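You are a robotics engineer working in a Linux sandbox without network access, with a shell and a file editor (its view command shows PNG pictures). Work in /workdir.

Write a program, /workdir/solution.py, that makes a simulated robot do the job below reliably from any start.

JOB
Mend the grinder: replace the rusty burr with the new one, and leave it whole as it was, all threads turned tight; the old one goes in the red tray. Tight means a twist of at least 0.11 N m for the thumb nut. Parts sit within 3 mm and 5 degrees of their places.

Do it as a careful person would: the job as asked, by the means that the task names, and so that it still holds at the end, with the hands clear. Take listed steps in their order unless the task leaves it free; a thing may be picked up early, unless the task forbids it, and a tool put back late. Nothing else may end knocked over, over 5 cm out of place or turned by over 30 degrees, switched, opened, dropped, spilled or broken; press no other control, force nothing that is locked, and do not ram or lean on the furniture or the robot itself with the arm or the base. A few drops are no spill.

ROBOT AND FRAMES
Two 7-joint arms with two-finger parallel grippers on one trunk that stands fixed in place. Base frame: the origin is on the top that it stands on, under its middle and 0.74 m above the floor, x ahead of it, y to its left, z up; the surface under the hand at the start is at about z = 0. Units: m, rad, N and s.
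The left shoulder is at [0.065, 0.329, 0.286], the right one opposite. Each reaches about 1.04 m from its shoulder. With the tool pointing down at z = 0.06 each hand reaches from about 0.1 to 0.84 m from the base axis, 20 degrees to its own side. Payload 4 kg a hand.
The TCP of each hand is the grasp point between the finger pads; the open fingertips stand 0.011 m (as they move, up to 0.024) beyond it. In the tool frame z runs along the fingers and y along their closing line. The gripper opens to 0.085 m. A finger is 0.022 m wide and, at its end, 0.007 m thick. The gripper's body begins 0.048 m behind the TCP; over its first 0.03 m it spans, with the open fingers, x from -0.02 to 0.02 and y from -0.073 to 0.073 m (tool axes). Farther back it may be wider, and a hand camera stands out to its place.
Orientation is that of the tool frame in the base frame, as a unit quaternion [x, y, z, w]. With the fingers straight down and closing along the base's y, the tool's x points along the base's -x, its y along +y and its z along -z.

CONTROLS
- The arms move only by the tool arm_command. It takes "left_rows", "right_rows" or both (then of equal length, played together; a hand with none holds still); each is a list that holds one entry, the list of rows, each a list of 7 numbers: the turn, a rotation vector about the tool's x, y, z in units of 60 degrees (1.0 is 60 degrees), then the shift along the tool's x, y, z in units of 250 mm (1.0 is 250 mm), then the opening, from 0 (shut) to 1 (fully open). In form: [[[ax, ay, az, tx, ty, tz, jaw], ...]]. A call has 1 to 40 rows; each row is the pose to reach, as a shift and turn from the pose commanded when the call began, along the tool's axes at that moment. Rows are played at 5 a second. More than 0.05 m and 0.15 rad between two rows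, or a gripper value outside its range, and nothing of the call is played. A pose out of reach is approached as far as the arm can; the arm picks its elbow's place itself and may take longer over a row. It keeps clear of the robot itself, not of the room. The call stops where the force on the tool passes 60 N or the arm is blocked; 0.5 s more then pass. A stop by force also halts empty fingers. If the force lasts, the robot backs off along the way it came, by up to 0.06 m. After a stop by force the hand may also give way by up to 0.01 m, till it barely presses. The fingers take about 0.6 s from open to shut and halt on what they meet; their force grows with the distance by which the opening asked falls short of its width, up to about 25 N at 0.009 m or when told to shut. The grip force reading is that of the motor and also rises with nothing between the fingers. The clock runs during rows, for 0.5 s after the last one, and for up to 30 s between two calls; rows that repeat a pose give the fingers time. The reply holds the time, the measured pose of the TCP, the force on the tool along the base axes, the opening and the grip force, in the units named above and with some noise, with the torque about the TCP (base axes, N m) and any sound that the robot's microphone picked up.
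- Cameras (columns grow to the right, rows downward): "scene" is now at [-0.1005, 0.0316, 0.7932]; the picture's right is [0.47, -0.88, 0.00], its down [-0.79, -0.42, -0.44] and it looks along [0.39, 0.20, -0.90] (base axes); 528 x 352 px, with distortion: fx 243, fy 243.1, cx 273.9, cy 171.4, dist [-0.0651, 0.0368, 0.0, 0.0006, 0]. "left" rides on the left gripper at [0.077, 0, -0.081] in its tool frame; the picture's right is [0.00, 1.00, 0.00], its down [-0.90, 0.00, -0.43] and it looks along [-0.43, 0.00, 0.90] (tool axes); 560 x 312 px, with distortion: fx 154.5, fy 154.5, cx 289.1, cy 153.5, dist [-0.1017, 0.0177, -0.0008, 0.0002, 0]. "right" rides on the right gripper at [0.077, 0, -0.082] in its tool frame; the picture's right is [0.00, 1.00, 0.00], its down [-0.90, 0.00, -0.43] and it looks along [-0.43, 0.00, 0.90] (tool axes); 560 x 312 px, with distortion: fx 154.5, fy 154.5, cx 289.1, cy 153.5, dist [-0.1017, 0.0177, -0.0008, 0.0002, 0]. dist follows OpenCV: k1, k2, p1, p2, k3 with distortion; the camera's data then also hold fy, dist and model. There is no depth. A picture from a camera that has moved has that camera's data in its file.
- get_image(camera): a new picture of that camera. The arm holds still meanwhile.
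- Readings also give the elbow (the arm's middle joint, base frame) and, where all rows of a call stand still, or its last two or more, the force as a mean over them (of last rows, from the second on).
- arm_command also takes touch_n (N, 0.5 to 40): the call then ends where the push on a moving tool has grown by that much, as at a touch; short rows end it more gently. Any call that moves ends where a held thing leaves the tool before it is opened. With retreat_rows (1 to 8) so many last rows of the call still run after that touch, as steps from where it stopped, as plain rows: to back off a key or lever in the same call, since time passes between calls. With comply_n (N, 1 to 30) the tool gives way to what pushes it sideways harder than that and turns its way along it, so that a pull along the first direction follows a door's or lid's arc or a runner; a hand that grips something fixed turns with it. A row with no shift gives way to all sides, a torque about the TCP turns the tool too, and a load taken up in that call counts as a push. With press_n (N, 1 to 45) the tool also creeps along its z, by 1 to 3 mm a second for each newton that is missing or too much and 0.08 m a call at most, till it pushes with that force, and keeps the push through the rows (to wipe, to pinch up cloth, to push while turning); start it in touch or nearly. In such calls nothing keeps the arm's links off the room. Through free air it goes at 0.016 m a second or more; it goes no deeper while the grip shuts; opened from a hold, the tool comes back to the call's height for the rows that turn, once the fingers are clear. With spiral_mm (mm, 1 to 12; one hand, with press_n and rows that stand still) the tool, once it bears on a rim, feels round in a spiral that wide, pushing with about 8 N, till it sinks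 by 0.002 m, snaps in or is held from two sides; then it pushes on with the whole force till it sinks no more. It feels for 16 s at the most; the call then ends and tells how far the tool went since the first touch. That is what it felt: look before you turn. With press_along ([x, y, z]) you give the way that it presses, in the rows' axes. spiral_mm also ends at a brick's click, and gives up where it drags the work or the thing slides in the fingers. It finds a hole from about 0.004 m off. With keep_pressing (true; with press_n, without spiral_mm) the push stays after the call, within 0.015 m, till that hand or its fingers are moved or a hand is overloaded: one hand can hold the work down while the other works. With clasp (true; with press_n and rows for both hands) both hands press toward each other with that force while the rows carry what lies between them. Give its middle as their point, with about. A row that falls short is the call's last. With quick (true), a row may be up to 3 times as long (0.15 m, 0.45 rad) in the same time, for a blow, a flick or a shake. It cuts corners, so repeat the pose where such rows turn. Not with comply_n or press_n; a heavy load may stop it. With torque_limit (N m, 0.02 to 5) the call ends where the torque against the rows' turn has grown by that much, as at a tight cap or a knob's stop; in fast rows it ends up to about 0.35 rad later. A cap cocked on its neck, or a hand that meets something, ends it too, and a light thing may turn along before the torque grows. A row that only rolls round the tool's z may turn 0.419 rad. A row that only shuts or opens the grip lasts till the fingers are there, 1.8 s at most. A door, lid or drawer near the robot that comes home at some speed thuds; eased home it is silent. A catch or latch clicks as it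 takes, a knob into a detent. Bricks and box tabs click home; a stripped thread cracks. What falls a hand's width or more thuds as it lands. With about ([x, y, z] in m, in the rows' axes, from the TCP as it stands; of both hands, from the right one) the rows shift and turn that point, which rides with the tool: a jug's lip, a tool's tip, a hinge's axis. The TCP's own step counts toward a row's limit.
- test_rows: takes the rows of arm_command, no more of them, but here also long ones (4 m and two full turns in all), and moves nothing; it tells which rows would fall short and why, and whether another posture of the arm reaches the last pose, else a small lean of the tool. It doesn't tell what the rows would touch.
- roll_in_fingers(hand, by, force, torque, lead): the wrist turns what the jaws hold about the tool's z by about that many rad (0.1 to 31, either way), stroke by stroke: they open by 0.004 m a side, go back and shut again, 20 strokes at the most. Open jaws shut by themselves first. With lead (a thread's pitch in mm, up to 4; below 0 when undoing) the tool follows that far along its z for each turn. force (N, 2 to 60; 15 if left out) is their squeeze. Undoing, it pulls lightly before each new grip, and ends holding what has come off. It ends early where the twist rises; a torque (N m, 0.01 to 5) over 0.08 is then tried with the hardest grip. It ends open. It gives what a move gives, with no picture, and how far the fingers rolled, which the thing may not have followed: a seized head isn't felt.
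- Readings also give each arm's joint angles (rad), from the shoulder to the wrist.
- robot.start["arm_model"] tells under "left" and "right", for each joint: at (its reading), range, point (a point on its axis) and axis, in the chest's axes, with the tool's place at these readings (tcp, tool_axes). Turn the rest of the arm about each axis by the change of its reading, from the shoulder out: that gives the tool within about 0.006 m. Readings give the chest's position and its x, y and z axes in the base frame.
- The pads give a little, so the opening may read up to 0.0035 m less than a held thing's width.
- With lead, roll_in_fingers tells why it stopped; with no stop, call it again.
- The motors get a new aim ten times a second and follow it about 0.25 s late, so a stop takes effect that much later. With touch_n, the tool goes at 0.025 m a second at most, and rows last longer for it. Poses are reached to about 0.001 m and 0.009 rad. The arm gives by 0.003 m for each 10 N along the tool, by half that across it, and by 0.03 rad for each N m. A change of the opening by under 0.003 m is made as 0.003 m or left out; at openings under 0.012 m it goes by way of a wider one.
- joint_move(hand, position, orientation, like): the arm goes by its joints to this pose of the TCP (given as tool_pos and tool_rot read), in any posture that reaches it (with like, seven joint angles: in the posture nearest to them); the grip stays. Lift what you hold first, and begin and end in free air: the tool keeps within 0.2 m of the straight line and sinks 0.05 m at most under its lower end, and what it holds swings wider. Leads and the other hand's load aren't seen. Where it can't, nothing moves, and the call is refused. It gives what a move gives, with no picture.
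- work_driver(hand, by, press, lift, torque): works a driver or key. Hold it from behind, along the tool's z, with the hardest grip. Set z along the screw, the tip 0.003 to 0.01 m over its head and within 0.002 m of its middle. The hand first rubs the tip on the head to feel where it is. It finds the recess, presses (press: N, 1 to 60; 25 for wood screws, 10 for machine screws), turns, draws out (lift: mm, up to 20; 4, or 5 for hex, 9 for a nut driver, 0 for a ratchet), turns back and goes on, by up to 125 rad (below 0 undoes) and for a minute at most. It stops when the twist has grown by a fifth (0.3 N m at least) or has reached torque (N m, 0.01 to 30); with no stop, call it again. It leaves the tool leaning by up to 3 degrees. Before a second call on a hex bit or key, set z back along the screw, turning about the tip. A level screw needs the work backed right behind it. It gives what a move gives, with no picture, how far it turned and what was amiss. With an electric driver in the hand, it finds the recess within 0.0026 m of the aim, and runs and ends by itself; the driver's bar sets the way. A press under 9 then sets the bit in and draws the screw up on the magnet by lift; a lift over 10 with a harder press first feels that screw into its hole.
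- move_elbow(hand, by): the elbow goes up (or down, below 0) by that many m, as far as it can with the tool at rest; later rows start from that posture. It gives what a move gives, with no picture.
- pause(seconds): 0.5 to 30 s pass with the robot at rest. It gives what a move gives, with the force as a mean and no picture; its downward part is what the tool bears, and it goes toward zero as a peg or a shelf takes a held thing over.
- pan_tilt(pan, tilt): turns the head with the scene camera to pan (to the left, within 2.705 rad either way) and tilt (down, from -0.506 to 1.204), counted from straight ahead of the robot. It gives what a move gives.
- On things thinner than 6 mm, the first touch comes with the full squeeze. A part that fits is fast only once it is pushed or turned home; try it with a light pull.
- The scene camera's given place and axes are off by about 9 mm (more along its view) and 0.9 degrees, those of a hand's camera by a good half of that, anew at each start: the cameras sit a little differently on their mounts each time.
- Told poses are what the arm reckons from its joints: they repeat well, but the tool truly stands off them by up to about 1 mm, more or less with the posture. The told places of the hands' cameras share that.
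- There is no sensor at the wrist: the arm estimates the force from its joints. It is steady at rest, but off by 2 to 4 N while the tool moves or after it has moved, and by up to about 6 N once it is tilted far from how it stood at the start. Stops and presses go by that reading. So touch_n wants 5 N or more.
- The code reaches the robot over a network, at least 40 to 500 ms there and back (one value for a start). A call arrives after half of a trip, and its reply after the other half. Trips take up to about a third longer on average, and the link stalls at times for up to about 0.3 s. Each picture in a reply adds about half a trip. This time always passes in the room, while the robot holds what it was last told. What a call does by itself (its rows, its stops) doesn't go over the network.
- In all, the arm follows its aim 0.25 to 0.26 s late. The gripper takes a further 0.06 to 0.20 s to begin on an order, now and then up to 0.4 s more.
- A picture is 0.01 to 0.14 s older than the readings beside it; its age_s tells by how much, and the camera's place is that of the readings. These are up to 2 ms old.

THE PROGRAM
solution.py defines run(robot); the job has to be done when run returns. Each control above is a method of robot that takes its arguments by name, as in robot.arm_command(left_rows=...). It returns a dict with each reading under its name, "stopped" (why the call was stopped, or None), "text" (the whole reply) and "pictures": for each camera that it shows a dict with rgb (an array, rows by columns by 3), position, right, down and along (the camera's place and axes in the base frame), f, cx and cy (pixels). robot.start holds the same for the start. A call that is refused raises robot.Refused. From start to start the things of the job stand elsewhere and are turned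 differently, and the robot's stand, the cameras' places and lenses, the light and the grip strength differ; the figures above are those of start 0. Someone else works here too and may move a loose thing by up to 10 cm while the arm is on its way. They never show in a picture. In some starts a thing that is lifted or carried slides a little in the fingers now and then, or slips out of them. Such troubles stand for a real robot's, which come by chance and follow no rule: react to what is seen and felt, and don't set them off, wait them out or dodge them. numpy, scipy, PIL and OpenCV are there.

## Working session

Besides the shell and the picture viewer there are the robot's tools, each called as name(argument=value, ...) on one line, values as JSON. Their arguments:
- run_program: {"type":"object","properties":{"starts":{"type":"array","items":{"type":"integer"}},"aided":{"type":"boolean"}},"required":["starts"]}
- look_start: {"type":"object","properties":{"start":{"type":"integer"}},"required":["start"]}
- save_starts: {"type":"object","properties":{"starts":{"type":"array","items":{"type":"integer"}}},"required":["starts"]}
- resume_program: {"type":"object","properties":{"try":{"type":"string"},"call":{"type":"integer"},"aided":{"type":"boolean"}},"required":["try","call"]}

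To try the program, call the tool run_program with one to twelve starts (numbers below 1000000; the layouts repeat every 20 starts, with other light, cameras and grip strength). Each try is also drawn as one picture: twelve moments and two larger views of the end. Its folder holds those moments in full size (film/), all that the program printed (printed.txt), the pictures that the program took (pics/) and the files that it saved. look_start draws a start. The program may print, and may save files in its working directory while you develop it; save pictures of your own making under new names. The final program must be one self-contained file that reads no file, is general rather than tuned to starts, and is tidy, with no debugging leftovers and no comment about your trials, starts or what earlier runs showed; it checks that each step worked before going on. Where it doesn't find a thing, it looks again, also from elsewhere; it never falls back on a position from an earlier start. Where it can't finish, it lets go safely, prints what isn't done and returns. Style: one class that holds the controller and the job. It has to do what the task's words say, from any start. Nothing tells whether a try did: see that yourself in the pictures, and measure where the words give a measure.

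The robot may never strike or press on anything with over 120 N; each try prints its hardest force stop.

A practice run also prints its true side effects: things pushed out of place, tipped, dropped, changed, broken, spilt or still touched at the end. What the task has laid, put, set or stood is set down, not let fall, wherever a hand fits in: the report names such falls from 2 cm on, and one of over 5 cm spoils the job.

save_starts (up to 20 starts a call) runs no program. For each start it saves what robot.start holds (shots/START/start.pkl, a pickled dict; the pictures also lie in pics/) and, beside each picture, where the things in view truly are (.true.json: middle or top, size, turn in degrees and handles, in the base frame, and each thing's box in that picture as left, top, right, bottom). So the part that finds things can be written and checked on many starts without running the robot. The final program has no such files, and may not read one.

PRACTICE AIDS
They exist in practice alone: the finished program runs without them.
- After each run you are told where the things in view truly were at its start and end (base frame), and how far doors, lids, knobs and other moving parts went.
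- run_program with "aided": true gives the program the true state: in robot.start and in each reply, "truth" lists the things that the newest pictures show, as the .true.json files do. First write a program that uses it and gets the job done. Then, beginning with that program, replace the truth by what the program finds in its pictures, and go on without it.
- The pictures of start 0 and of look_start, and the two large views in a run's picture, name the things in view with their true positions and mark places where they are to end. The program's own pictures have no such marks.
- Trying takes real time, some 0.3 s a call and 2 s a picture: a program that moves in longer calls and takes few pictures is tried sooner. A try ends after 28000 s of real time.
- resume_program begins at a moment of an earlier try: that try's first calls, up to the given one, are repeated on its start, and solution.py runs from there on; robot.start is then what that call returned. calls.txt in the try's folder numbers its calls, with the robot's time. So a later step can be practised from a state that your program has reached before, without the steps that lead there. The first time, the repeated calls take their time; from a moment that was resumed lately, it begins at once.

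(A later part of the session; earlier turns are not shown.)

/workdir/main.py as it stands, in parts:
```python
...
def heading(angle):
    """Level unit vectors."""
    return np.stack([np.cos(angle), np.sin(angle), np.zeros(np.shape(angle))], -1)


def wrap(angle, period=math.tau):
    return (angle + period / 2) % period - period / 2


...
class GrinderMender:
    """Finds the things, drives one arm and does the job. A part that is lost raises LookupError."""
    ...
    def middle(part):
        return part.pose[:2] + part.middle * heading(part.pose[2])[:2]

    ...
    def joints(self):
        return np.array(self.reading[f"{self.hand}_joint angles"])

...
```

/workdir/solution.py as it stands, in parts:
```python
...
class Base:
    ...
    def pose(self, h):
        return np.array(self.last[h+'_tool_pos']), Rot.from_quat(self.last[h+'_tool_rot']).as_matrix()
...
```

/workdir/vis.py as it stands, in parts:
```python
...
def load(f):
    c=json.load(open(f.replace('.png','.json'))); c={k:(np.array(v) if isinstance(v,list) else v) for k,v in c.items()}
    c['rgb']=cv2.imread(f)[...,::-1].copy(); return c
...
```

```bash
cd /workdir; sed -n 450,950p main.py
```

```text
    def easy_yaw(self, where):
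        """The heading at which the last joint stands in the middle of its range."""
        span = np.asarray(where)[..., :2] - self.arms[self.hand].shoulder[:2]
        return np.arctan2(span[..., 1], span[..., 0]) + math.pi

    def effort(self, part, where, z, yaw, posts):
        """How awkward it is to see and to grip a part at a place with some heading."""
        over = OVER_MILL if z > 0.03 else OVER_TABLE
        stances = [self.gripping(part, where, z, yaw), self.viewing(part, where, over, yaw),
                   self.viewing(part, where, OVER_MILL, yaw), self.gripping(part, where, OVER_MILL, yaw)]
        return (sum(self.strain(stance) + self.crowding(stance, posts) for stance in stances)
                + 0.03 * (yaw - self.easy_yaw(where)) ** 2)

    def best_yaw(self, part, pose, z):
        """The best heading for a grip, and its effort. The crank is gripped along its arm."""
        easy = self.easy_yaw(pose)
        if part is self.crank:
            turns = np.array([part.turn] if part is self.held else [0.0, math.pi])
            yaws = easy + wrap(pose[2] + turns - easy)
        else:
            yaws = easy + np.linspace(-2.6, 2.6, 27)
        efforts = self.effort(part, pose, z, yaws, self.posts(pose))
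        return yaws[efforts.argmin()], efforts.min()

    def choose_hand(self):
        efforts = {}
        for self.hand in self.arms:
            places = [(part, self.mill, part.seat) for part in self.parts]
            places += [(self.rusty, self.trays[RED], 0.0), (self.new, self.trays[BLUE], 0.0)]
            elbow = self.posture(self.gripping(self.nut, self.mill, self.nut.seat, 0.0))[1]
            efforts[self.hand] = (sum(self.best_yaw(*place)[1] for place in places)
                                  + max(0.3 - self.on_map(self.to_wall, elbow[None])[0], 0) * 20)
        self.hand = min(efforts, key=efforts.get)
        return efforts

    def free_spot(self, part):
        """A bare place near the grinder to lay a part, and the heading to do it with."""
        cells = np.argwhere(self.free[::2, ::2] > part.radius + 0.025)
        spots, posts = cells * 2 * MAP_CELL + MAP_CORNER, self.posts()
        for x, y, radius, _ in posts:
            spots = spots[norm(spots - (x, y)) > radius + part.radius + 0.02]
        if not len(spots):
            raise RuntimeError(f"there is no room for the {part.name}")
        yaws = self.easy_yaw(spots)[:, None] + np.linspace(-2.0, 2.0, 11)
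        feet = spots[:, None] - part.middle * heading(yaws - part.turn)[..., :2]
        ways = np.linspace(spots, self.mill[:2], 12)[:-3]
        drawbacks = (3 * norm(spots - self.mill[:2])
                     + 10 * np.maximum(part.radius + 0.06 - self.on_map(self.free, spots), 0)
                     + 10 * np.maximum(0.14 - self.on_map(self.to_leaflet, ways).min(0), 0))
        efforts = self.effort(part, feet, 0.0, yaws, posts) + drawbacks[:, None]
        best = np.unravel_index(efforts.argmin(), efforts.shape)
        return np.r_[feet[best], yaws[best] - part.turn], yaws[best]

    def stroke_range(self):
        """The least and the greatest heading between which the hand can turn on the nut."""
        yaws = self.easy_yaw(self.mill) + np.linspace(-2.5, 2.5, 51)
        stances = self.gripping(self.nut, self.mill, self.nut.seat, yaws)
        crowding = self.crowding(stances, self.posts(self.mill))
        runs = ndimage.label(crowding <= max(0.5, np.percentile(crowding, 35)))[0]
        return yaws[runs == np.bincount(runs[runs > 0]).argmax()][[0, -1]]

    # ------------------------------------------------------------------ moving

    @staticmethod
    def tool_pose(hand, reading):
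        return (np.array(reading[f"{hand}_tool_pos"], float),
                Rotation.from_quat(reading[f"{hand}_tool_rot"]).as_matrix())

    @property
    def gap(self):
        return self.reading[f"{self.hand}_finger_gap"]

    @property
    def joints(self):
        return np.array(self.reading[f"{self.hand}_joint angles"])

    def holds(self, part):
        return abs(self.gap - part.width) < min(0.003, 0.6 * part.width)

    def take_stock(self, reading, goal=None, yaw=None):
        """Notes where the hand is. Its turn counts as commanded unless it fell short of the goal."""
        self.reading = reading
        tcp, self.axes = self.tool_pose(self.hand, reading)
        arrived = (goal is not None and not reading["stopped"] and "out of reach" not in reading["text"]
                   and norm(tcp - goal[:3]) < 0.008 and np.abs(self.axes - tool_axes(goal)).max() < 0.04)
        if arrived:
            self.here, self.axes = np.r_[tcp, goal[3:]], tool_axes(goal)
        else:
            yaw = self.here[3] if yaw is None else yaw
            yaw += wrap(math.atan2(-self.axes[0, 1], self.axes[1, 1]) - yaw)
            self.here = np.r_[tcp, yaw, math.atan2(self.axes[2, 0], -self.axes[2, 2])]
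        if self.held and not self.holds(self.held):
            lost, self.held = self.held, None
            raise LookupError(f"the {lost.name} has left the fingers")
        return arrived

    def play(self, turns, shifts, goal, **options):
        rows = [[*map(float, turn / math.radians(60)), *map(float, shift / 0.25), self.opening / JAW_SPAN]
                for turn, shift in zip(turns, shifts)]
        reading = self.robot.arm_command(**{f"{self.hand}_rows": [rows]}, **options)
        return self.take_stock(reading, goal, (self.here[3] + goal[3]) / 2)

    def move(self, *stances, step=0.04, **options):
        """Goes straight from stance to stance; tells whether it got to the last."""
        path = [self.here]
        for stance in stances:
            change = stance - path[-1]
            count = math.ceil(max(norm(change[:3]) / step, norm(change[3:]) / 0.135, 0.1))
            path += list(np.linspace(path[-1], stance, count + 1)[1:])
        path = np.array(path[1:])
        while len(path):
            count = max(np.cumprod(np.abs(path[:40, 3] - self.here[3]) < 2.8).sum(), 1)
            rows, path = path[:count], path[count:]
            turns = Rotation.from_matrix(self.axes.T @ tool_axes(rows)).as_rotvec()
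            if not self.play(turns, (rows[:, :3] - self.here[:3]) @ self.axes, rows[-1], **options):
                return False
        return True

    def twist(self, yaw, climb=0.0, **options):
        """Rolls the upright hand to a heading, and then lets it follow the thread."""
        angles = np.linspace(0, self.here[3] - yaw, math.ceil(abs(yaw - self.here[3]) / 0.41) + 1)
        angles = np.r_[angles[1:], angles[-1]]
        shifts = np.zeros((len(angles), 3))
        shifts[-1, 2] = -climb
        goal = np.r_[self.here[:2], self.here[2] + climb, yaw, 0.0]
        return self.play(angles[:, None] * UP, shifts, goal, **options)

    def set_jaws(self, opening):
        self.opening, self.held = opening, None
        self.play([np.zeros(3)], [np.zeros(3)], self.here)

    def joint_move(self, hand, tcp, axes, like):
        try:
            self.reading = self.robot.joint_move(
                hand=hand, position=tcp.tolist(), like=np.asarray(like, float).tolist(),
                orientation=Rotation.from_matrix(axes).as_quat().tolist())
        except self.robot.Refused:
            return False
        return not self.reading["stopped"]

    def take_up(self, hand):
        """Makes a hand the working one."""
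        self.hand = hand
        tcp = self.tool_pose(hand, self.reading)[0]
        self.take_stock(self.reading, yaw=float(self.easy_yaw(tcp)))

    def stow(self, hand):
        """Stands an arm upright, high over the table."""
        arm, angles = self.arms[hand], np.array(self.reading[f"{hand}_joint angles"])
        toward = self.arms[hand].shoulder * [1, -1, 0] + [0.5, 0, 0]
        angles[1:6] = 0, wrap(angles[0] - arm.side * math.atan2(toward[1], toward[0])), 0.6, 0, 1.2
        if not self.joint_move(hand, *self.forward(arm, angles), angles):
            working = self.hand
            self.take_up(hand)
            self.move(np.r_[0.3, arm.shoulder[1], 0.6, self.here[3], 0.0])
            self.take_up(working)

    def swing_to(self, goal):
        """Goes by the joints, high over everything, into the elbow-up posture over a stance."""
        high = np.r_[goal[:2], max(goal[2], OVER_LEAFLET + 0.05), goal[3:]]
        self.move(self.here + rise(max(high[2] - self.here[2], 0)))
        done = self.joint_move(self.hand, high[:3], tool_axes(high), self.posture(high)[0])
        self.take_stock(self.reading, high, high[3] if done else None)

    def route(self, goal):
        """Stances that lead up, round the robot's mast and shoulder, and down to a goal."""
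        change = goal - self.here
        count = math.ceil(max(norm(change[:2]) / 0.033, norm(change[3:]) / 0.13, 1))
        path = np.linspace(self.here, goal, count + 1)
        for centre in (np.zeros(2), self.arms[self.hand].shoulder[:2]):
            away = path[:, :2] - centre
            push = np.maximum(0.22 / norm(away) - 1, 0) * np.sin(np.linspace(0, math.pi, count + 1))
            path[:, :2] += away * (push * min(norm(change[:2]) / 0.2, 1))[:, None]
        foot = OVER_MILL if self.on_map(self.to_leaflet, path).min() > 0.06 else OVER_LEAFLET
        path[:, 2] = np.maximum(path[:, 2], foot + (self.held.hold if self.held else 0.025))
        return [*path, goal] if path[-1, 2] > goal[2] else list(path)

    def travel(self, goal):
        """Goes to a stance over everything in between, and keeps the elbow up."""
        for attempt in range(3):
            if attempt == 2:
                self.swing_to(goal)
            arrived = self.move(*self.route(goal))
            if not arrived or abs(self.joints[2]) > 0.9:
                self.take_stock(self.robot.move_elbow(hand=self.hand, by=0.3), self.here)
            if arrived and norm(self.here[:3] - goal[:3]) < 0.008:
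                return
        raise RuntimeError(f"the {self.hand} hand can't get to {np.round(goal[:3], 2)}")

    def line_up(self, stance):
        """Comes down to a stance and trims away the sideways error."""
        self.move(stance)
        for _ in range(2):
            if norm(self.here[:2] - stance[:2]) > 0.0004:
                self.move(stance)

    def lower(self, stance):
        """Goes down gently until it gets there or touches; tells how far above it stays."""
        if not self.move(stance, touch_n=6) and self.here[2] > stance[2] + 0.007:
            self.move(stance, touch_n=7)
        return self.here[2] - stance[2]

    def feel_for_hole(self, radius=3):
        """Presses down lightly and feels round until the held part sinks."""
        self.play(np.zeros((2, 3)), np.zeros((2, 3)), self.here, press_n=8, spiral_mm=radius,
                  press_along=(-UP @ self.axes).tolist())
        self.take_stock(self.reading)

    # ----------------------------------------------------------------- finding

    def other_views(self):
        """Pictures from further places, for what the first ones don't show."""
        for pan in (0.0, 0.7, -0.7):
            self.robot.pan_tilt(pan=pan, tilt=1.05)
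            yield self.look("scene")
        for hand, arm in self.arms.items():
            self.take_up(hand)
            start = self.here.copy()
            for x, y in ((0.25, 0.9), (0.45, 0.6), (0.25, 0.4)):
                where = np.array([x, y * arm.shoulder[1]])
                self.move(self.here + rise(max(0.4 - self.here[2], 0)),
                          self.stance(where, 0.4, self.here[3], 0.4))
                yield self.look()
            self.move(start)

    def survey(self):
        """Finds the grinder and both trays, and maps the table."""
        wanted = {"grinder": MILL_MARKS, RED: TRAY_MARKS[RED], BLUE: TRAY_MARKS[BLUE]}
        best = {key: (None, 0.55) for key in wanted}
        first = [self.develop(*item) for item in self.robot.start["pictures"].items()]
        further = self.other_views()
        while first or any(pose is None for pose, _ in best.values()):
            view = first.pop() if first else next(further, None)
            if view is None:
                raise RuntimeError("the grinder or one of the trays is nowhere to be seen")
            self.views.append(view)
            for key, marks in wanted.items():
                found = self.search(view, marks, (0.4, 0.0, 0.0), span=0.75, step=0.004)
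                best[key] = max(best[key], found, key=lambda item: item[1])
        self.mill = best.pop("grinder")[0]
        self.trays = {colour: pose for colour, (pose, _) in best.items()}
        self.draw_map()

    def find_box(self, view, span=0.15):
        """The pose of the grinder's box in a view from above, or None."""
        pose, score = self.search(view, BOX_MARKS, self.mill, span=span,
                                  turns=np.radians(np.arange(-45, 45, 3)))
        return pose if score > 0.55 else None

    def locate_mill(self, part):
        """Measures the grinder from straight above; gives the heading for a part's grip and the view."""
        for attempt in range(5):
            yaw = self.best_yaw(part, self.mill, part.seat)[0]
            self.travel(self.viewing(part, self.mill, OVER_MILL + 0.04 * max(attempt - 1, 0), yaw))
            view = self.look()
            pose = self.find_box(view, 0.15 + 0.03 * attempt)
            if pose is None:
                continue
            pose, _, quality = self.measure(view, [BOX_OUTLINE], pose)
            moved, self.mill = norm(pose[:2] - self.mill[:2]), pose
            if moved < 0.012 and quality > 0.4:
                return (yaw if part is not self.crank else self.best_yaw(part, pose, part.seat)[0]), view
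        raise RuntimeError("the grinder can't be made out")

    def calibration_stances(self):
        """Views of the grinder from three headings and with a lean, as far apart as there is room."""
        yaws = self.easy_yaw(self.mill) + np.linspace(-2.3, 2.3, 24)
        upright = self.stance(self.mill, 0.215, yaws, 0.0, 0.077)
        costs = self.strain(upright) + self.crowding(upright, self.posts(self.mill))
        ways = np.exp(1j * yaws)
        total = sum(np.ix_(costs, costs, costs)) + np.abs(sum(np.ix_(ways, ways, ways))) ** 2
        low, middle, high = sorted(np.unravel_index(total.argmin(), total.shape))
        leaning = self.stance(self.mill, 0.225, self.best_yaw(self.ring, self.mill, self.ring.seat)[0],
                              self.ring.lean, 0.035)
        return [upright[high], upright[middle], upright[low], leaning, upright[middle] + rise(0.07)]

    def calibrate(self):
        """Learns how the hand's camera truly sits, and how the grinder and its crank stand."""
        self.swing_to(self.viewing(self.nut, self.mill, OVER_LEAFLET, self.best_yaw(
            self.nut, self.mill, self.nut.seat)[0]))
        for _ in range(3):
            view = self.look()
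            pose, score = self.search(view, MILL_MARKS, self.mill, span=0.2, step=0.002)
            if score > 0.55:
                self.mill = pose
            views, poses = [view], []
            for stance in self.calibration_stances():
                self.travel(stance)
                view = self.look()
                pose = self.find_box(view)
                if pose is None or norm(pose[:2] - self.mill[:2]) > 0.025:
                    break
                views.append(view)
                poses.append(self.measure(view, [BOX_OUTLINE], pose)[0])
                self.mill[2] = poses[-1][2]
            else:
                mount, pose, misfit = self.solve_mount(views[1:], poses)
                if misfit < 0.5:
                    break
        else:
            raise RuntimeError("the grinder can't be measured")
        self.mounts[self.hand] = mount
        for view in self.views + views:
            self.remount(view, self.mounts[view.camera])
        ways = [pose + [0, 0, k * math.pi / 2] for k in range(4)]
        self.mill = max(ways, key=lambda way: sum(
            self.share(view, self.crank.marks[2], way, self.crank.seat) for view in views))
        self.views += views
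        self.draw_map()

    def find_part(self, view, part, near, z, span=0.15):
        """The pose of a part that stands upright at some height, or None."""
        turns = np.radians(np.arange(-180, 180, 3)) if part is self.crank else (0.0,)
        pose, score = self.search(view, part.marks, near, z, span, turns=turns)
        if score < 0.6:
            return None
        pose, _, quality = self.measure(view, part.outlines, pose, z)
        return pose if quality > 0.4 else None

    def locate_part(self, part):
        """Measures a part that lies loose from straight above; gives the heading for its grip."""
        higher = 0.0
        for _ in range(6):
            yaw = self.best_yaw(part, part.pose, part.z)[0]
            self.travel(self.viewing(part, self.middle(part), OVER_TABLE + higher, yaw))
            pose = self.find_part(self.look(), part, part.pose, part.z, 0.15 + higher)
            if pose is None:
                higher += 0.05
                continue
            moved, part.pose = norm(pose[:2] - part.pose[:2]), pose
            best = self.best_yaw(part, pose, part.z)[0]
            if moved < 0.012 and not higher and (part is not self.crank or abs(best - yaw) < 0.3):
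                return best if part is self.crank else yaw
            higher = 0.0
        raise RuntimeError(f"the {part.name} can't be found standing upright")

    def locate_tray(self, colour, part):
        """Measures a tray from above; gives the heading at which to work in it."""
        for attempt in range(4):
            near = self.trays[colour]
            yaw = self.best_yaw(part, near, 0.0)[0]
            self.travel(self.viewing(part, near, OVER_MILL + 0.03 * attempt, yaw))
            pose, score = self.search(self.look(), TRAY_MARKS[colour], near, span=0.2, step=0.002)
            if score > 0.55:
                self.trays[colour] = pose
                if norm(pose[:2] - near[:2]) < 0.03:
                    return yaw
        raise RuntimeError("a tray can't be made out")

    def shows_on_mill(self, view, part):
        """Whether a part is seen in its place on the spindle."""
        if part is self.crank:
            return self.share(view, part.marks[1], self.mill, part.seat) > 0.5
        if part is self.new:
            return self.share(view, self.rusty.marks[1], self.mill, part.seat) < 0.3
        return self.share(view, part.marks[0], self.mill, part.seat) > 0.5

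    # ---------------------------------------------------------------- handling

    def grasp(self, part):
        """Finds a part, on the spindle or loose, and shuts the fingers on it."""
        for _ in range(4):
            self.opening = part.opening
            if part.pose is None:
                yaw, pose, over = self.locate_mill(part)[0], self.mill, OVER_MILL
            else:
                yaw, pose, over = self.locate_part(part), part.pose, OVER_TABLE
            if part is self.nut and part.pose is None:
                yaw = self.stroke_range()[0]
                self.travel(self.gripping(part, pose, over, yaw))
            grip = self.gripping(part, pose, part.z, yaw)
            above = self.gripping(part, pose, over, yaw)
            self.move(above)
            if self.lower(grip + rise(0.015)) < 0.002 and self.lower(grip) < 0.002:
                part.off = (self.here[:3] - grip[:3]) @ heading(yaw)
                self.set_jaws(0.0)
                if self.holds(part):
                    self.held = part
                    if part is self.crank:
                        part.turn = math.pi * round(abs(wrap(yaw - pose[2])) / math.pi)
                    return
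                self.set_jaws(part.opening)
            self.move(np.r_[self.here[:2], above[2:]])
        raise RuntimeError(f"the {part.name} can't be gripped")

    def let_go(self, part, over):
        self.set_jaws(part.opening)
        self.move(np.r_[self.here[:2], over + part.hold, self.here[3:]])

    def pull_off(self, part):
        """Draws the held part straight up off the spindle."""
        clear = self.here + rise(SPINDLE_TOP + 0.004 - part.seat)
        if clear[2] > OVER_MILL + part.hold:
            clear[2] = OVER_MILL + part.hold
        if not self.move(clear, step=0.008):
            raise RuntimeError(f"the {part.name} doesn't come off the spindle")

    def set_down(self, part, pose, z, yaw):
        """Stands the held part at a place below; tells whether it met the ground there."""
        rest = self.gripping(part, pose, z, yaw)
        self.move(rest + rise(max(self.here[2] - rest[2], OVER_TABLE)), rest + rise(0.04))
        if self.lower(rest - rise(0.008)) > 0.02:
            self.move(rest + rise(OVER_TABLE))
            return False
        part.pose, part.z = np.array(pose), z
        self.let_go(part, OVER_TABLE)
        return True

    def lay_aside(self, part):
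        """Stands the held part on a bare piece of the table."""
        for _ in range(5):
            spot, yaw = self.free_spot(part)
            self.travel(self.viewing(part, spot, OVER_MILL - 0.06, yaw))
            view = self.look()
            kinds = self.sample(view, np.isin(view.kinds, [RED, BLUE, WOOD, PALE]), self.placed(
                circle(min(part.radius, 0.05) + 0.01, 0.0, gap=1.3), np.r_[spot[:2], yaw])[0])
            if kinds.mean() < 0.1 and self.set_down(part, spot, 0.0, yaw):
                return
            self.blocked.append((*spot[:2], 0.03, 0.04))
        raise RuntimeError(f"there is no room for the {part.name}")

    def scrap(self, part):
        """Stands the held part in the red tray."""
        for _ in range(3):
            yaw = self.locate_tray(RED, part)
            if self.set_down(part, self.trays[RED], 0.004, yaw):
                return
        raise RuntimeError(f"the {part.name} can't be set down in the red tray")

    def put_on(self, part, seat):
        """Slides the held part down the spindle; tells whether its foot got to that height."""
        yaw = self.locate_mill(part)[0]
        if part is self.nut:
            yaw = self.stroke_range()[1]
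            self.travel(self.gripping(part, self.mill, OVER_MILL, yaw))
        home = self.gripping(part, self.mill, seat, yaw)
        self.move(self.gripping(part, self.mill, OVER_MILL, yaw))
        self.line_up(self.gripping(part, self.mill, SPINDLE_TOP + 0.012, yaw))
        slack = 0.0025 if part is self.nut else 0.005
        aim = home - rise(0.004)
        if part in (self.ring, self.hopper):
            for nudge in [np.zeros(3), *circle(0.0012, 0, 5)[0], *circle(0.0025, 0, 8)[0]]:
                aim[:2] = home[:2] + nudge[:2]
                if nudge.any():
                    self.move(self.here + rise(0.004))
                    self.line_up(np.r_[aim[:2], self.here[2], aim[3:]])
                if self.lower(aim) < 0.004 + slack:
                    return True
            return False
        for attempt in range(4):
            if attempt and self.here[2] > home[2] + slack:
                self.feel_for_hole()
                aim[:2] = self.here[:2]
            if self.lower(aim) < 0.004 + slack:
                return True
        return False

    def build_in(self, part):
        """Puts the held part in its place on the spindle and lets go of it there."""
        if not self.put_on(part, part.seat):
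            self.move(np.r_[self.here[:2], OVER_MILL + part.hold, self.here[3:]], step=0.008)
            self.lay_aside(part)
            return False
        part.pose, part.z = None, part.seat
        self.let_go(part, OVER_MILL)
        return self.shows_on_mill(self.locate_mill(part)[1], part)

    def nut_is_free(self):
        """Tries the held nut with a light pull, and lets it back if it is on its thread."""
        start, force = self.here.copy(), self.reading[f"{self.hand}_ft_force"][2]
        for pull in (0.0025, 0.005):
            self.move(start + rise(pull))
            if (start[2] + pull - self.here[2] > 0.0012
                    or force - self.reading[f"{self.hand}_ft_force"][2] > 4):
                self.move(self.here - rise(0.0025))
                return False
        return True

    def unscrew(self):
        """Turns the held nut stroke by stroke until it comes off."""
        low, high = self.stroke_range()
        for _ in range(math.ceil(12 * math.tau / (high - low))):
            self.twist(high, PITCH * (high - self.here[3]) / math.tau)
            if self.nut_is_free():
                return
            self.set_jaws(self.nut.opening)
            self.twist(low)
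            self.set_jaws(0.0)
            if not self.holds(self.nut):
                raise LookupError("the thumb nut isn't between the fingers")
            self.held = self.nut
        raise RuntimeError("the thumb nut doesn't come off")

    def screw_on(self, nut):
        """Starts the held nut on its thread and turns it tight."""
        for _ in range(3):
            if self.put_on(nut, nut.seat + 0.0065):
                low, high = self.stroke_range()
                self.twist(low, -PITCH * (self.here[3] - low) / math.tau, torque_limit=TIGHT)
                if not self.nut_is_free():
                    break
```

```bash
cd /workdir; sed -n 950,1060p main.py; cat tab.txt | head -40; ls runs | tail; cat t3.py
```

```text
                    break
            self.move(np.r_[self.here[:2], OVER_MILL + nut.hold, self.here[3:]])
        else:
            self.lay_aside(nut)
            return False
        nut.pose, nut.z = None, nut.seat
        for _ in range(math.ceil(12 * math.tau / (high - low))):
            self.set_jaws(nut.opening)
            self.twist(high)
            self.set_jaws(0.0)
            if not self.holds(nut):
                raise LookupError("the thumb nut isn't between the fingers")
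            if not self.twist(low, -PITCH * (high - low) / math.tau, torque_limit=TIGHT) and self.tighten():
                self.let_go(nut, OVER_MILL)
                return True
        raise RuntimeError("the thumb nut doesn't get tight")

    def tighten(self):
        """Tries the nut with the full twist, twice over; tells whether it stood."""
        low, high = self.stroke_range()
        self.set_jaws(self.nut.opening)
        self.twist((low + high) / 2 + 0.3)
        for _ in range(2):
            self.take_stock(self.robot.roll_in_fingers(
                hand=self.hand, by=1.2, force=25, torque=TIGHT, lead=1000 * PITCH))
            if "rose to the torque" not in self.reading["text"]:
                return False
        return True

    def shift(self, part, deliver):
        """Takes a part from where it is and hands it to a step; goes after it if it slips."""
        for _ in range(5):
            try:
                self.grasp(part)
                if part is self.nut and part.pose is None:
                    self.unscrew()
                if part.pose is None:
                    self.pull_off(part)
                if deliver(part) is not False:
                    return
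            except LookupError as loss:
                print(f"{loss}; looking for it")
                self.recover(part)
        raise RuntimeError(f"the {part.name} can't be brought to its place")

    def recover(self, part):
        """Finds out where a lost part has come to rest."""
        fell = np.r_[self.here[:2], self.here[3] - part.turn]
        self.let_go(part, max(OVER_MILL, self.here[2] - part.hold))
        if norm(fell[:2] - self.mill[:2]) < 0.08 and self.shows_on_mill(self.locate_mill(part)[1], part):
            part.pose, part.z = None, part.seat
        else:
            part.pose, part.z = fell, 0.0

    # ----------------------------------------------------------------- the job

    def prepare(self):
        self.survey()
        self.choose_hand()
        self.take_up(self.hand)
        self.stow("left" if self.hand == "right" else "right")
        self.calibrate()

    def fetch_new_burr(self):
        self.locate_tray(BLUE, self.new)
        self.new.pose, self.new.z = self.trays[BLUE].copy(), 0.004
        self.shift(self.new, self.build_in)

    def withdraw(self):
        """Sets down what the hand still holds, and lifts the hand clear."""
        if self.here is None:
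            return
        try:
            if self.held:
                self.lay_aside(self.held)
        except (RuntimeError, LookupError, self.robot.Refused):
            if self.held:
                self.move(np.r_[self.here[:2], self.held.hold - 0.01, self.here[3:]], touch_n=6)
        self.set_jaws(min(self.gap + 0.012, JAW_SPAN))
        self.move(self.here + rise(max(OVER_LEAFLET - self.here[2], 0)))

    def run(self):
        outer = [self.nut, self.crank, self.cover, self.hopper, self.ring]
        steps = [("find the things", self.prepare, ())]
        steps += [(f"take off the {part.name}", self.shift, (part, self.lay_aside)) for part in outer]
        steps += [("put the rusty burr in the red tray", self.shift, (self.rusty, self.scrap)),
                  ("put in the new burr", self.fetch_new_burr, ())]
        steps += [(f"put back the {part.name}", self.shift, (part, self.build_in)) for part in outer[:0:-1]]
        steps += [("screw the thumb nut tight", self.shift, (self.nut, self.screw_on))]
        try:
            while steps:
                steps[0][1](*steps[0][2])
                steps.pop(0)
            print("The grinder is mended.")
        except (RuntimeError, self.robot.Refused) as trouble:
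            print(f"Stopped: {trouble}. Not done: {'; '.join(step[0] for step in steps)}.")
        self.withdraw()


def run(robot):
    GrinderMender(robot).run()
0 L [0.3786, 0.391, 0.3517] R [0.3727, 0.0501, 0.2911] [0.487, 1.119] [0.0, -0.0001, 0.2857]
    coffee grinder [0.252, 0.264, 0.079] [0.132, 0.132, 0.159] -124.0 [0.0, 0.159]
    grounds drawer [0.235, 0.276, 0.031] [0.09, 0.121, 0.033] -124.0 [0.014, 0.047]
    new burr [0.223, -0.188, 0.022] [0.041, 0.041, 0.036] 2.0 [0.004, 0.04]
    mill hopper [0.252, 0.264, 0.097] [0.09, 0.09, 0.045] -124.0 [0.074, 0.119]
    hopper cover [0.252, 0.264, 0.125] [0.091, 0.091, 0.023] -124.0 [0.113, 0.136]
    mill crank [0.228, 0.229, 0.153] [0.109, 0.026, 0.034] -124.0 [0.136, 0.17]
    thumb nut [0.252, 0.264, 0.157] [0.027, 0.027, 0.019] -124.0 [0.148, 0.167]
    mill leaflet [0.526, 0.274, 0.133] [0.42, 0.193, 0.265] -71.0 [0.0, 0.265]
    red tray [0.259, 0.473, 0.013] [0.13, 0.13, 0.025] -109.0 [0.0, 0.025]
    spares tray [0.223, -0.188, 0.006] [0.13, 0.13, 0.012] -88.0 [0.0, 0.012]
1 L [0.3043, 0.2212, 0.4094] R [0.3669, -0.0817, 0.3777] [0.276, 1.052] [0.0, 0.0001, 0.2859]
    coffee grinder [0.555, 0.092, 0.079] [0.132, 0.132, 0.159] -160.0 [0.0, 0.159]
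    grounds drawer [0.548, 0.111, 0.031] [0.09, 0.121, 0.033] -160.0 [0.014, 0.047]
    new burr [0.225, 0.065, 0.022] [0.041, 0.041, 0.036] -58.0 [0.004, 0.04]
    mill hopper [0.555, 0.092, 0.097] [0.09, 0.09, 0.045] -160.0 [0.074, 0.119]
    hopper cover [0.555, 0.092, 0.125] [0.091, 0.091, 0.023] -160.0 [0.113, 0.136]
    mill crank [0.515, 0.077, 0.153] [0.109, 0.026, 0.034] -160.0 [0.136, 0.17]
    thumb nut [0.555, 0.092, 0.157] [0.027, 0.027, 0.019] -160.0 [0.148, 0.167]
    mill leaflet [0.565, -0.266, 0.133] [0.42, 0.193, 0.265] -162.0 [0.0, 0.265]
    spares tray [0.225, 0.065, 0.006] [0.13, 0.13, 0.012] -148.0 [0.0, 0.012]
2 L [0.4296, 0.1627, 0.3562] R [0.4858, -0.2437, 0.3243] [0.038, 1.126] [-0.0, 0.0002, 0.2858]
    coffee grinder [0.249, -0.029, 0.079] [0.132, 0.132, 0.159] -113.0 [0.0, 0.159]
    grounds drawer [0.23, -0.021, 0.031] [0.09, 0.121, 0.033] -113.0 [0.014, 0.047]
    new burr [0.325, -0.266, 0.022] [0.041, 0.041, 0.036] -6.0 [0.004, 0.04]
    mill hopper [0.249, -0.029, 0.097] [0.09, 0.09, 0.045] -113.0 [0.074, 0.119]
    hopper cover [0.249, -0.029, 0.125] [0.091, 0.091, 0.023] -113.0 [0.113, 0.136]
    mill crank [0.232, -0.068, 0.153] [0.109, 0.026, 0.034] -113.0 [0.136, 0.17]
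    thumb nut [0.249, -0.029, 0.157] [0.027, 0.027, 0.019] -113.0 [0.148, 0.167]
    mill leaflet [0.581, 0.087, 0.133] [0.42, 0.193, 0.265] -91.0 [0.0, 0.265]
    spares tray [0.325, -0.266, 0.006] [0.13, 0.13, 0.012] -96.0 [0.0, 0.012]
    red tray [0.33, 0.306, 0.013] [0.13, 0.13, 0.025] -112.0 [0.0, 0.025]
3 L [0.4178, 0.1914, 0.3525] R [0.3506, -0.1364, 0.3812] [-0.002, 1.044] [-0.0, -0.0, 0.2856]
    coffee grinder [0.439, 0.01, 0.079] [0.132, 0.132, 0.159] 39.0 [0.0, 0.159]
    new burr [0.755, -0.105, 0.022] [0.041, 0.041, 0.036] 116.0 [0.004, 0.04]
    mill hopper [0.439, 0.01, 0.097] [0.09, 0.09, 0.045] 39.0 [0.074, 0.119]
    hopper cover [0.439, 0.01, 0.125] [0.091, 0.091, 0.023] 39.0 [0.113, 0.136]
    mill crank [0.472, 0.037, 0.153] [0.109, 0.026, 0.034] 39.0 [0.136, 0.17]
    thumb nut [0.439, 0.01, 0.157] [0.027, 0.027, 0.019] 39.0 [0.148, 0.167]
    mill leaflet [0.471, 0.292, 0.133] [0.42, 0.193, 0.265] -11.0 [0.0, 0.265]
013_start10
014_start10
015_start10
016_start22
016_start25
016_start30
017_start10
017_start13
017_start2
017_start25
import pickle,sys,time,glob,numpy as np,cv2
from main import *
from vis import load
np.set_printoptions(precision=4,suppress=True,linewidth=200)
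m=GrinderMender(Record(start=pickle.load(open('shots/0/start.pkl','rb'))))
def show(v,outl,pose,z,tag):
    im=cv2.resize(v.rgb[...,::-1].astype(np.uint8),None,fx=4,fy=4,interpolation=cv2.INTER_CUBIC)
    for o in outl:
        for r,c in m.project(v,m.placed(o[0],pose,z)[0]).T: cv2.circle(im,(int(c*4+1.5),int(r*4+1.5)),1,(255,0,255),-1)
    P=np.concatenate([m.project(v,m.placed(o[0],pose,z)[0]).T for o in outl]); r,c=(P.max(0)+P.min(0))*2; h=int(np.ptp(P,axis=0).max()*2.6)+20
    im=cv2.resize(cv2.getRectSubPix(im,(2*h,2*h),(float(c),float(r))),(380,380)); cv2.putText(im,tag,(4,16),0,0.5,(0,255,255),1); return im
if __name__=='__main__':
  ims=[]
  def nadir(v): return np.r_[v.eye[:2],0]
  for f,part,z in [('013_start10/pics/132',m.hopper,0),('013_start10/pics/153',m.ring,0),('013_start10/pics/138',m.cover,0),('013_start10/pics/138',m.hopper,0),('015_start10/pics/154',m.crank,0),('015_start10/pics/191',m.nut,0),('015_start10/pics/154',m.new,0.004)]+[(f[5:-10],m.new,0.004) for f in sorted(glob.glob('runs/004_start2/pics/*right.png'))[1:]]+[('013_start10/pics/'+k,None,0) for k in ('136','145','157','166','168')]+[('015_start10/pics/'+k,None,0) for k in ('163','199')]:
    v=m.develop('right',load(f'runs/{f}_right.png')); t=time.time()
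    marks,outl=(part.marks,part.outlines) if part else (BOX_MARKS,[BOX_OUTLINE])
    pose,sc=m.search(v,marks,nadir(v),z,turns=np.radians(np.arange(-180,180,3)) if part is m.crank else (0,) if part else np.radians(np.arange(-45,45,3)))
    p2,g,q=m.measure(v,outl,pose,z)
    if part is m.new and norm(p2[:2]-v.eye[:2])>0.12 or part is m.new and sc<0.5: print(f,'none',round(sc,2)); continue
    print(f,part and part.name,'%.2f'%sc,p2,1000*(p2-pose)[:2],1000*g,'q %.2f'%q,'%.1fs'%(time.time()-t))
    ims.append(show(v,outl,p2,z,f[-3:]+' %.2f %.2f'%(sc,q)))
  ims+=[0*ims[0]]*(-len(ims)%5)
  cv2.imwrite('pics/m2.png',np.vstack([np.hstack(ims[i:i+5]) for i in range(0,len(ims),5)]))
```

```bash
cd /workdir; cat > dbg.py <<'EOF'


# ======================= development wrapper =======================
import time as _time, traceback as _tb
np.set_printoptions(precision=4, suppress=True, linewidth=200)
_TN = {"thumb nut": "thumb nut", "crank": "mill crank", "cover": "hopper cover", "hopper": "mill hopper",
       "ring burr": "ring burr", "rusty burr": "rusty burr", "new burr": "new burr"}
_LOG = open("log.txt", "w")
def _log(self, *a, loud=False):
    s = "%6.1f " % self.reading.get("time", 0) + " ".join(str(x) for x in a)
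    _LOG.write(s + "\n"); _LOG.flush()
    if loud: print(s)
def _truth(self, name):
    for t in self.reading.get("truth") or []:
        if t["name"] == name: return t
def _fmt(x):
    if isinstance(x, Record): return getattr(x, "name", "rec")
    if isinstance(x, (tuple, list)): return "(" + ", ".join(_fmt(y) for y in x) + ")"
    if isinstance(x, (float, np.floating)): return "%.4f" % x
    if callable(x): return x.__name__
    return str(x)
def _wrap(name, post=None, pre=True):
    f = getattr(GrinderMender, name)
    def g(self, *a, **k):
        if pre: _log(self, ">", name, _fmt(a), k or "")
        r = f(self, *a, **k)
        if post: post(self, r, *a, **k)
        return r
    g.__name__ = name
    setattr(GrinderMender, name, g)
def _ret(name):
    return lambda self, r, *a, **k: _log(self, "  <", name, _fmt(r))
def _p_look(self, r, *a, **k):
    _log(self, "  look", r.camera, "here", self.here, "joints", np.round(self.joints, 2))
    if self.held:
        t = _truth(self, _TN[self.held.name])
        if t:
            c = np.array(t["centre"]); yaw = self.here[3]; p = self.held
            foot = self.here[:3] - (p.ahead + p.off) * heading(yaw) - p.aside * heading(yaw + math.pi / 2) + p.middle * heading(yaw - p.turn)
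            d = c - foot
            _log(self, "  INHAND", p.name, "ahead %.1f aside %.1f foot %.1f tilt %s gap %.4f" % (1000 * d @ heading(yaw), 1000 * d @ heading(yaw + math.pi / 2), 1000 * (t["foot_top_z"][0] - self.here[2] + p.hold), t.get("tilt"), self.gap),
                 "yawerr %.1f" % math.degrees(wrap(math.radians(t["yaw"]) - yaw + p.turn)) if p is self.crank else "")
def _p_mill(self, r, *a, **k):
    t = _truth(self, "coffee grinder")
    _log(self, "  MILL", self.mill, *(["err mm", np.round(1000 * (self.mill[:2] - t["centre"][:2]), 1), "deg %.1f" % math.degrees(wrap(self.mill[2] - math.radians(t["yaw"])))] if t else []))
def _p_part(self, r, part):
    t = _truth(self, _TN[part.name])
    _log(self, "  PART", part.name, part.pose, *(["err mm", np.round(1000 * (self.middle(part) - t["centre"][:2]), 1), "tilt", t.get("tilt"), "deg %.1f" % math.degrees(wrap(part.pose[2] - math.radians(t["yaw"])))] if t else []))
def _p_stock(self, r, reading, goal=None, yaw=None):
    h = self.hand
    txt = reading["text"]
    extra = [l for l in txt.split("\n") if not l.startswith(("left_", "right_", "time", "chest", "head", "truth"))]
    _log(self, "    @", self.here, "ok" if r else "NO", "F", np.round(reading[h + "_ft_force"], 1), "gap %.4f" % self.gap, "j3 %.2f" % self.joints[2],
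         "" if r or goal is None else "goal %s" % goal, reading.get("stopped") or "", " | ".join(extra)[:260] if not r else "")
_wrap("look", _p_look, pre=False)
_wrap("locate_mill", _p_mill); _wrap("calibrate", lambda s, r: (_p_mill(s, r), _log(s, "mount", s.mounts[s.hand])))
_wrap("locate_part", _p_part)
_wrap("take_stock", _p_stock, pre=False)
for _n in ("search", "measure", "solve_mount", "shows_on_mill", "stroke_range", "free_spot", "lower", "nut_is_free", "choose_hand", "put_on", "tighten"):
    _wrap(_n, _ret(_n), pre=_n in ("put_on", "tighten"))
for _n in ("grasp", "pull_off", "lay_aside", "scrap", "build_in", "unscrew", "screw_on", "recover", "feel_for_hole", "swing_to", "stow", "withdraw", "locate_tray", "set_down"):
    _wrap(_n)
_wrap("shift", lambda s, r, part, deliver: _log(s, "done", part.name, deliver.__name__, loud=True))
def run(robot):
    m = GrinderMender(robot)
    try:
        m.run()
    except Exception:
        _log(m, _tb.format_exc(), loud=True)
    _log(m, "end; cpu %.0f" % _time.process_time(), m.hand, loud=True)
EOF
cat main.py dbg.py > solution.py; python -c "import solution"; sed -n 1,12p runs/017_start10/calls.txt; ls runs/017_start10; python - <<'EOF'
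import pickle
s=pickle.load(open('/workdir/shots/0/start.pkl','rb'))
print(s.keys()); print(s['text'][:1500])
EOF
```

```text
1 2.5 s joint_move
2 4.4 s arm_command
3 10.7 s joint_move
4 11.9 s arm_command
5 12.2 s get_image
6 13.4 s arm_command
7 14.8 s arm_command
8 16.2 s arm_command
9 17.7 s arm_command
10 18.1 s get_image
11 32.2 s roll_in_fingers
12 32.5 s get_image
calls.txt
film
film.png
pics
printed.txt
solution.py
dict_keys(['stopped', 'text', 'time', 'left_tool_pos', 'left_tool_rot', 'left_ft_force', 'left_ft_torque', 'left_finger_gap', 'left_finger_force', 'left_joint angles', 'left_elbow', 'right_tool_pos', 'right_tool_rot', 'right_ft_force', 'right_ft_torque', 'right_finger_gap', 'right_finger_force', 'right_joint angles', 'right_elbow', 'chest position', 'chest axes', 'head pan, tilt', 'pictures', 'arm_model'])
time: 0.0
left_tool_pos: [0.3786, 0.391, 0.3517]
left_tool_rot: [-0.001, 1.0, -0.001, 0.001]
left_ft_force: [0.0, 0.0, 0.0]
left_ft_torque: [0.0, 0.0, 0.0]
left_finger_gap: 0.0852
left_finger_force: 0.0
left_joint angles: [1.738, -0.576, 1.255, 1.71, 0.543, 1.62, 2.632]
left_elbow: [0.1071, 0.549, 0.6422]
right_tool_pos: [0.3727, 0.0501, 0.2911]
right_tool_rot: [-0.001, 1.0, -0.001, 0.0]
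right_ft_force: [0.0, 0.0, 0.0]
right_ft_torque: [0.0, 0.0, 0.0]
right_finger_gap: 0.0852
right_finger_force: 0.0
right_joint angles: [0.911, 0.454, 0.051, 1.321, -0.023, 1.368, 2.283]
right_elbow: [0.1769, -0.187, 0.664]
chest position: [0.0, -0.0001, 0.2857]
chest axes: [[1.0, 0.0, 0.0], [0.0, 1.0, 0.0], [0.0, 0.0, 1.0]]
head pan, tilt: [0.487, 1.119]
```

run_program(starts=[2,10,1,3], aided=true)

```text
start 2: the program ran to its end; ended at 14 s after 4 calls; force stops 0; side effects: none; picture: runs/018_start2/film.png
truly, at the start (base frame, m): coffee grinder middle [0.249, -0.029, 0.079], turned -113.0 degrees; grounds drawer middle [0.23, -0.021, 0.031], turned -113.0 degrees; new burr middle [0.325, -0.266, 0.022], turned -6.0 degrees; mill hopper middle [0.249, -0.029, 0.097], turned -113.0 degrees; hopper cover middle [0.249, -0.029, 0.125], turned -113.0 degrees; mill crank middle [0.232, -0.068, 0.153], turned -113.0 degrees; thumb nut middle [0.249, -0.029, 0.157], turned -113.0 degrees; scrap tray top [0.33, 0.306, 0.004], turned -112.0 degrees; mill leaflet middle [0.581, 0.087, 0.133], turned -91.0 degrees; spares tray middle [0.325, -0.266, 0.006], turned -96.0 degrees; red tray middle [0.33, 0.306, 0.013], turned -112.0 degrees
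truly, at the end (base frame, m): coffee grinder middle [0.249, -0.029, 0.079], turned -113.0 degrees; grounds drawer middle [0.23, -0.021, 0.031], turned -113.0 degrees; new burr middle [0.325, -0.266, 0.022], turned -6.0 degrees; mill hopper middle [0.249, -0.029, 0.097], turned -113.0 degrees; hopper cover middle [0.249, -0.029, 0.125], turned -113.0 degrees; mill crank middle [0.232, -0.068, 0.153], turned -113.0 degrees; thumb nut middle [0.249, -0.029, 0.157], turned -113.0 degrees; scrap tray top [0.33, 0.306, 0.004], turned -112.0 degrees; spares tray middle [0.325, -0.266, 0.006], turned -96.0 degrees
   0.0 Traceback (most recent call last):
  File "solution.py", line 1117, in run
    m.run()
    ~~~~~^^
  File "solution.py", line 1041, in run
    steps[0][1](*steps[0][2])
    ~~~~~~~~~~~^^^^^^^^^^^^^^
  File "solution.py", line 1011, in prepare
    self.calibrate()
    ~~~~~~~~~~~~~~^^
  File "solution.py", line 1076, in g
    r = f(self, *a, **k)
  File "solution.py", line 731, in calibrate
    view = self.look()
  File "solution.py", line 1077, in g
    if post: post(self, r, *a, **k)
             ~~~~^^^^^^^^^^^^^^^^^^
  File "solution.py", line 1084, in _p_look
    _log(self, "  look", r.camera, "here", self.here, "joints", np.round(self.joints, 2))
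                                                                         ^^^^^^^^^^^
  File "solution.py", line 524, in joints
    return np.array(self.reading[f"{self.hand}_joint angles"])
                    ~~~~~~~~~~~~^^^^^^^^^^^^^^^^^^^^^^^^^^^^^
KeyError: 'right_joint angles'

   0.0 end; cpu 3 right

start 10: the program ran to its end; ended at 15 s after 4 calls; force stops 0; side effects: none; picture: runs/018_start10/film.png
truly, at the start (base frame, m): coffee grinder middle [0.348, -0.088, 0.079], turned -114.0 degrees; grounds drawer middle [0.329, -0.08, 0.031], turned -114.0 degrees; new burr middle [0.309, -0.305, 0.022], turned 23.0 degrees; mill hopper middle [0.348, -0.088, 0.097], turned -114.0 degrees; hopper cover middle [0.348, -0.088, 0.125], turned -114.0 degrees; mill crank middle [0.331, -0.127, 0.153], turned -114.0 degrees; thumb nut middle [0.348, -0.088, 0.157], turned -114.0 degrees; scrap tray top [0.326, 0.28, 0.004], turned -78.0 degrees; mill leaflet middle [0.608, -0.021, 0.133], turned -82.0 degrees; spares tray middle [0.309, -0.305, 0.006], turned -67.0 degrees; red tray middle [0.326, 0.28, 0.013], turned -78.0 degrees
truly, at the end (base frame, m): coffee grinder middle [0.348, -0.088, 0.079], turned -114.0 degrees; grounds drawer middle [0.329, -0.08, 0.031], turned -114.0 degrees; new burr middle [0.309, -0.305, 0.022], turned 23.0 degrees; mill hopper middle [0.348, -0.088, 0.097], turned -114.0 degrees; hopper cover middle [0.348, -0.088, 0.125], turned -114.0 degrees; mill crank middle [0.331, -0.127, 0.153], turned -114.0 degrees; thumb nut middle [0.348, -0.088, 0.157], turned -114.0 degrees; scrap tray top [0.326, 0.28, 0.004], turned -78.0 degrees; mill leaflet middle [0.608, -0.021, 0.133], turned -82.0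 degrees
   0.0 Traceback (most recent call last):
  File "solution.py", line 1117, in run
    m.run()
    ~~~~~^^
  File "solution.py", line 1041, in run
    steps[0][1](*steps[0][2])
    ~~~~~~~~~~~^^^^^^^^^^^^^^
  File "solution.py", line 1011, in prepare
    self.calibrate()
    ~~~~~~~~~~~~~~^^
  File "solution.py", line 1076, in g
    r = f(self, *a, **k)
  File "solution.py", line 731, in calibrate
    view = self.look()
  File "solution.py", line 1077, in g
    if post: post(self, r, *a, **k)
             ~~~~^^^^^^^^^^^^^^^^^^
  File "solution.py", line 1084, in _p_look
    _log(self, "  look", r.camera, "here", self.here, "joints", np.round(self.joints, 2))
                                                                         ^^^^^^^^^^^
  File "solution.py", line 524, in joints
    return np.array(self.reading[f"{self.hand}_joint angles"])
                    ~~~~~~~~~~~~^^^^^^^^^^^^^^^^^^^^^^^^^^^^^
KeyError: 'left_joint angles'

   0.0 end; cpu 3 left

start 1: the program ran to its end; ended at 14 s after 4 calls; force stops 0; side effects: none; picture: runs/018_start1/film.png
truly, at the start (base frame, m): coffee grinder middle [0.555, 0.092, 0.079], turned -160.0 degrees; grounds drawer middle [0.548, 0.111, 0.031], turned -160.0 degrees; new burr middle [0.225, 0.065, 0.022], turned -58.0 degrees; mill hopper middle [0.555, 0.092, 0.097], turned -160.0 degrees; hopper cover middle [0.555, 0.092, 0.125], turned -160.0 degrees; mill crank middle [0.515, 0.077, 0.153], turned -160.0 degrees; thumb nut middle [0.555, 0.092, 0.157], turned -160.0 degrees; scrap tray top [0.806, 0.065, 0.004], turned -153.0 degrees; mill leaflet middle [0.565, -0.266, 0.133], turned -162.0 degrees; spares tray middle [0.225, 0.065, 0.006], turned -148.0 degrees
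truly, at the end (base frame, m): coffee grinder middle [0.555, 0.092, 0.079], turned -160.0 degrees; grounds drawer middle [0.548, 0.111, 0.031], turned -160.0 degrees; new burr middle [0.225, 0.065, 0.022], turned -58.0 degrees; mill hopper middle [0.555, 0.092, 0.097], turned -160.0 degrees; hopper cover middle [0.555, 0.092, 0.125], turned -160.0 degrees; mill crank middle [0.515, 0.077, 0.153], turned -160.0 degrees; thumb nut middle [0.555, 0.092, 0.157], turned -160.0 degrees; scrap tray top [0.806, 0.065, 0.004], turned -153.0 degrees; spares tray middle [0.225, 0.065, 0.006], turned -148.0 degrees
   0.0 Traceback (most recent call last):
  File "solution.py", line 1117, in run
    m.run()
    ~~~~~^^
  File "solution.py", line 1041, in run
    steps[0][1](*steps[0][2])
    ~~~~~~~~~~~^^^^^^^^^^^^^^
  File "solution.py", line 1011, in prepare
    self.calibrate()
    ~~~~~~~~~~~~~~^^
  File "solution.py", line 1076, in g
    r = f(self, *a, **k)
  File "solution.py", line 731, in calibrate
    view = self.look()
  File "solution.py", line 1077, in g
    if post: post(self, r, *a, **k)
             ~~~~^^^^^^^^^^^^^^^^^^
  File "solution.py", line 1084, in _p_look
    _log(self, "  look", r.camera, "here", self.here, "joints", np.round(self.joints, 2))
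                                                                         ^^^^^^^^^^^
  File "solution.py", line 524, in joints
    return np.array(self.reading[f"{self.hand}_joint angles"])
                    ~~~~~~~~~~~~^^^^^^^^^^^^^^^^^^^^^^^^^^^^^
KeyError: 'left_joint angles'

   0.0 end; cpu 3 left

start 3: the program ran to its end; ended at 14 s after 4 calls; force stops 0; side effects: none; picture: runs/018_start3/film.png
truly, at the start (base frame, m): coffee grinder middle [0.439, 0.01, 0.079], turned 39.0 degrees; new burr middle [0.755, -0.105, 0.022], turned 116.0 degrees; mill hopper middle [0.439, 0.01, 0.097], turned 39.0 degrees; hopper cover middle [0.439, 0.01, 0.125], turned 39.0 degrees; mill crank middle [0.472, 0.037, 0.153], turned 39.0 degrees; thumb nut middle [0.439, 0.01, 0.157], turned 39.0 degrees; scrap tray top [0.15, 0.006, 0.004], turned -17.0 degrees; mill leaflet middle [0.471, 0.292, 0.133], turned -11.0 degrees; red tray middle [0.15, 0.006, 0.013], turned -17.0 degrees
truly, at the end (base frame, m): coffee grinder middle [0.439, 0.01, 0.079], turned 39.0 degrees; new burr middle [0.755, -0.105, 0.022], turned 116.0 degrees; mill hopper middle [0.439, 0.01, 0.097], turned 39.0 degrees; hopper cover middle [0.439, 0.01, 0.125], turned 39.0 degrees; mill crank middle [0.472, 0.037, 0.153], turned 39.0 degrees; thumb nut middle [0.439, 0.01, 0.157], turned 39.0 degrees; scrap tray top [0.15, 0.006, 0.004], turned -17.0 degrees; mill leaflet middle [0.471, 0.292, 0.133], turned -11.0 degrees; red tray middle [0.15, 0.006, 0.013], turned -17.0 degrees
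   0.0 Traceback (most recent call last):
  File "solution.py", line 1117, in run
    m.run()
    ~~~~~^^
  File "solution.py", line 1041, in run
    steps[0][1](*steps[0][2])
    ~~~~~~~~~~~^^^^^^^^^^^^^^
  File "solution.py", line 1011, in prepare
    self.calibrate()
    ~~~~~~~~~~~~~~^^
  File "solution.py", line 1076, in g
    r = f(self, *a, **k)
  File "solution.py", line 731, in calibrate
    view = self.look()
  File "solution.py", line 1077, in g
    if post: post(self, r, *a, **k)
             ~~~~^^^^^^^^^^^^^^^^^^
  File "solution.py", line 1084, in _p_look
    _log(self, "  look", r.camera, "here", self.here, "joints", np.round(self.joints, 2))
                                                                         ^^^^^^^^^^^
  File "solution.py", line 524, in joints
    return np.array(self.reading[f"{self.hand}_joint angles"])
                    ~~~~~~~~~~~~^^^^^^^^^^^^^^^^^^^^^^^^^^^^^
KeyError: 'right_joint angles'

   0.0 end; cpu 3 right
```

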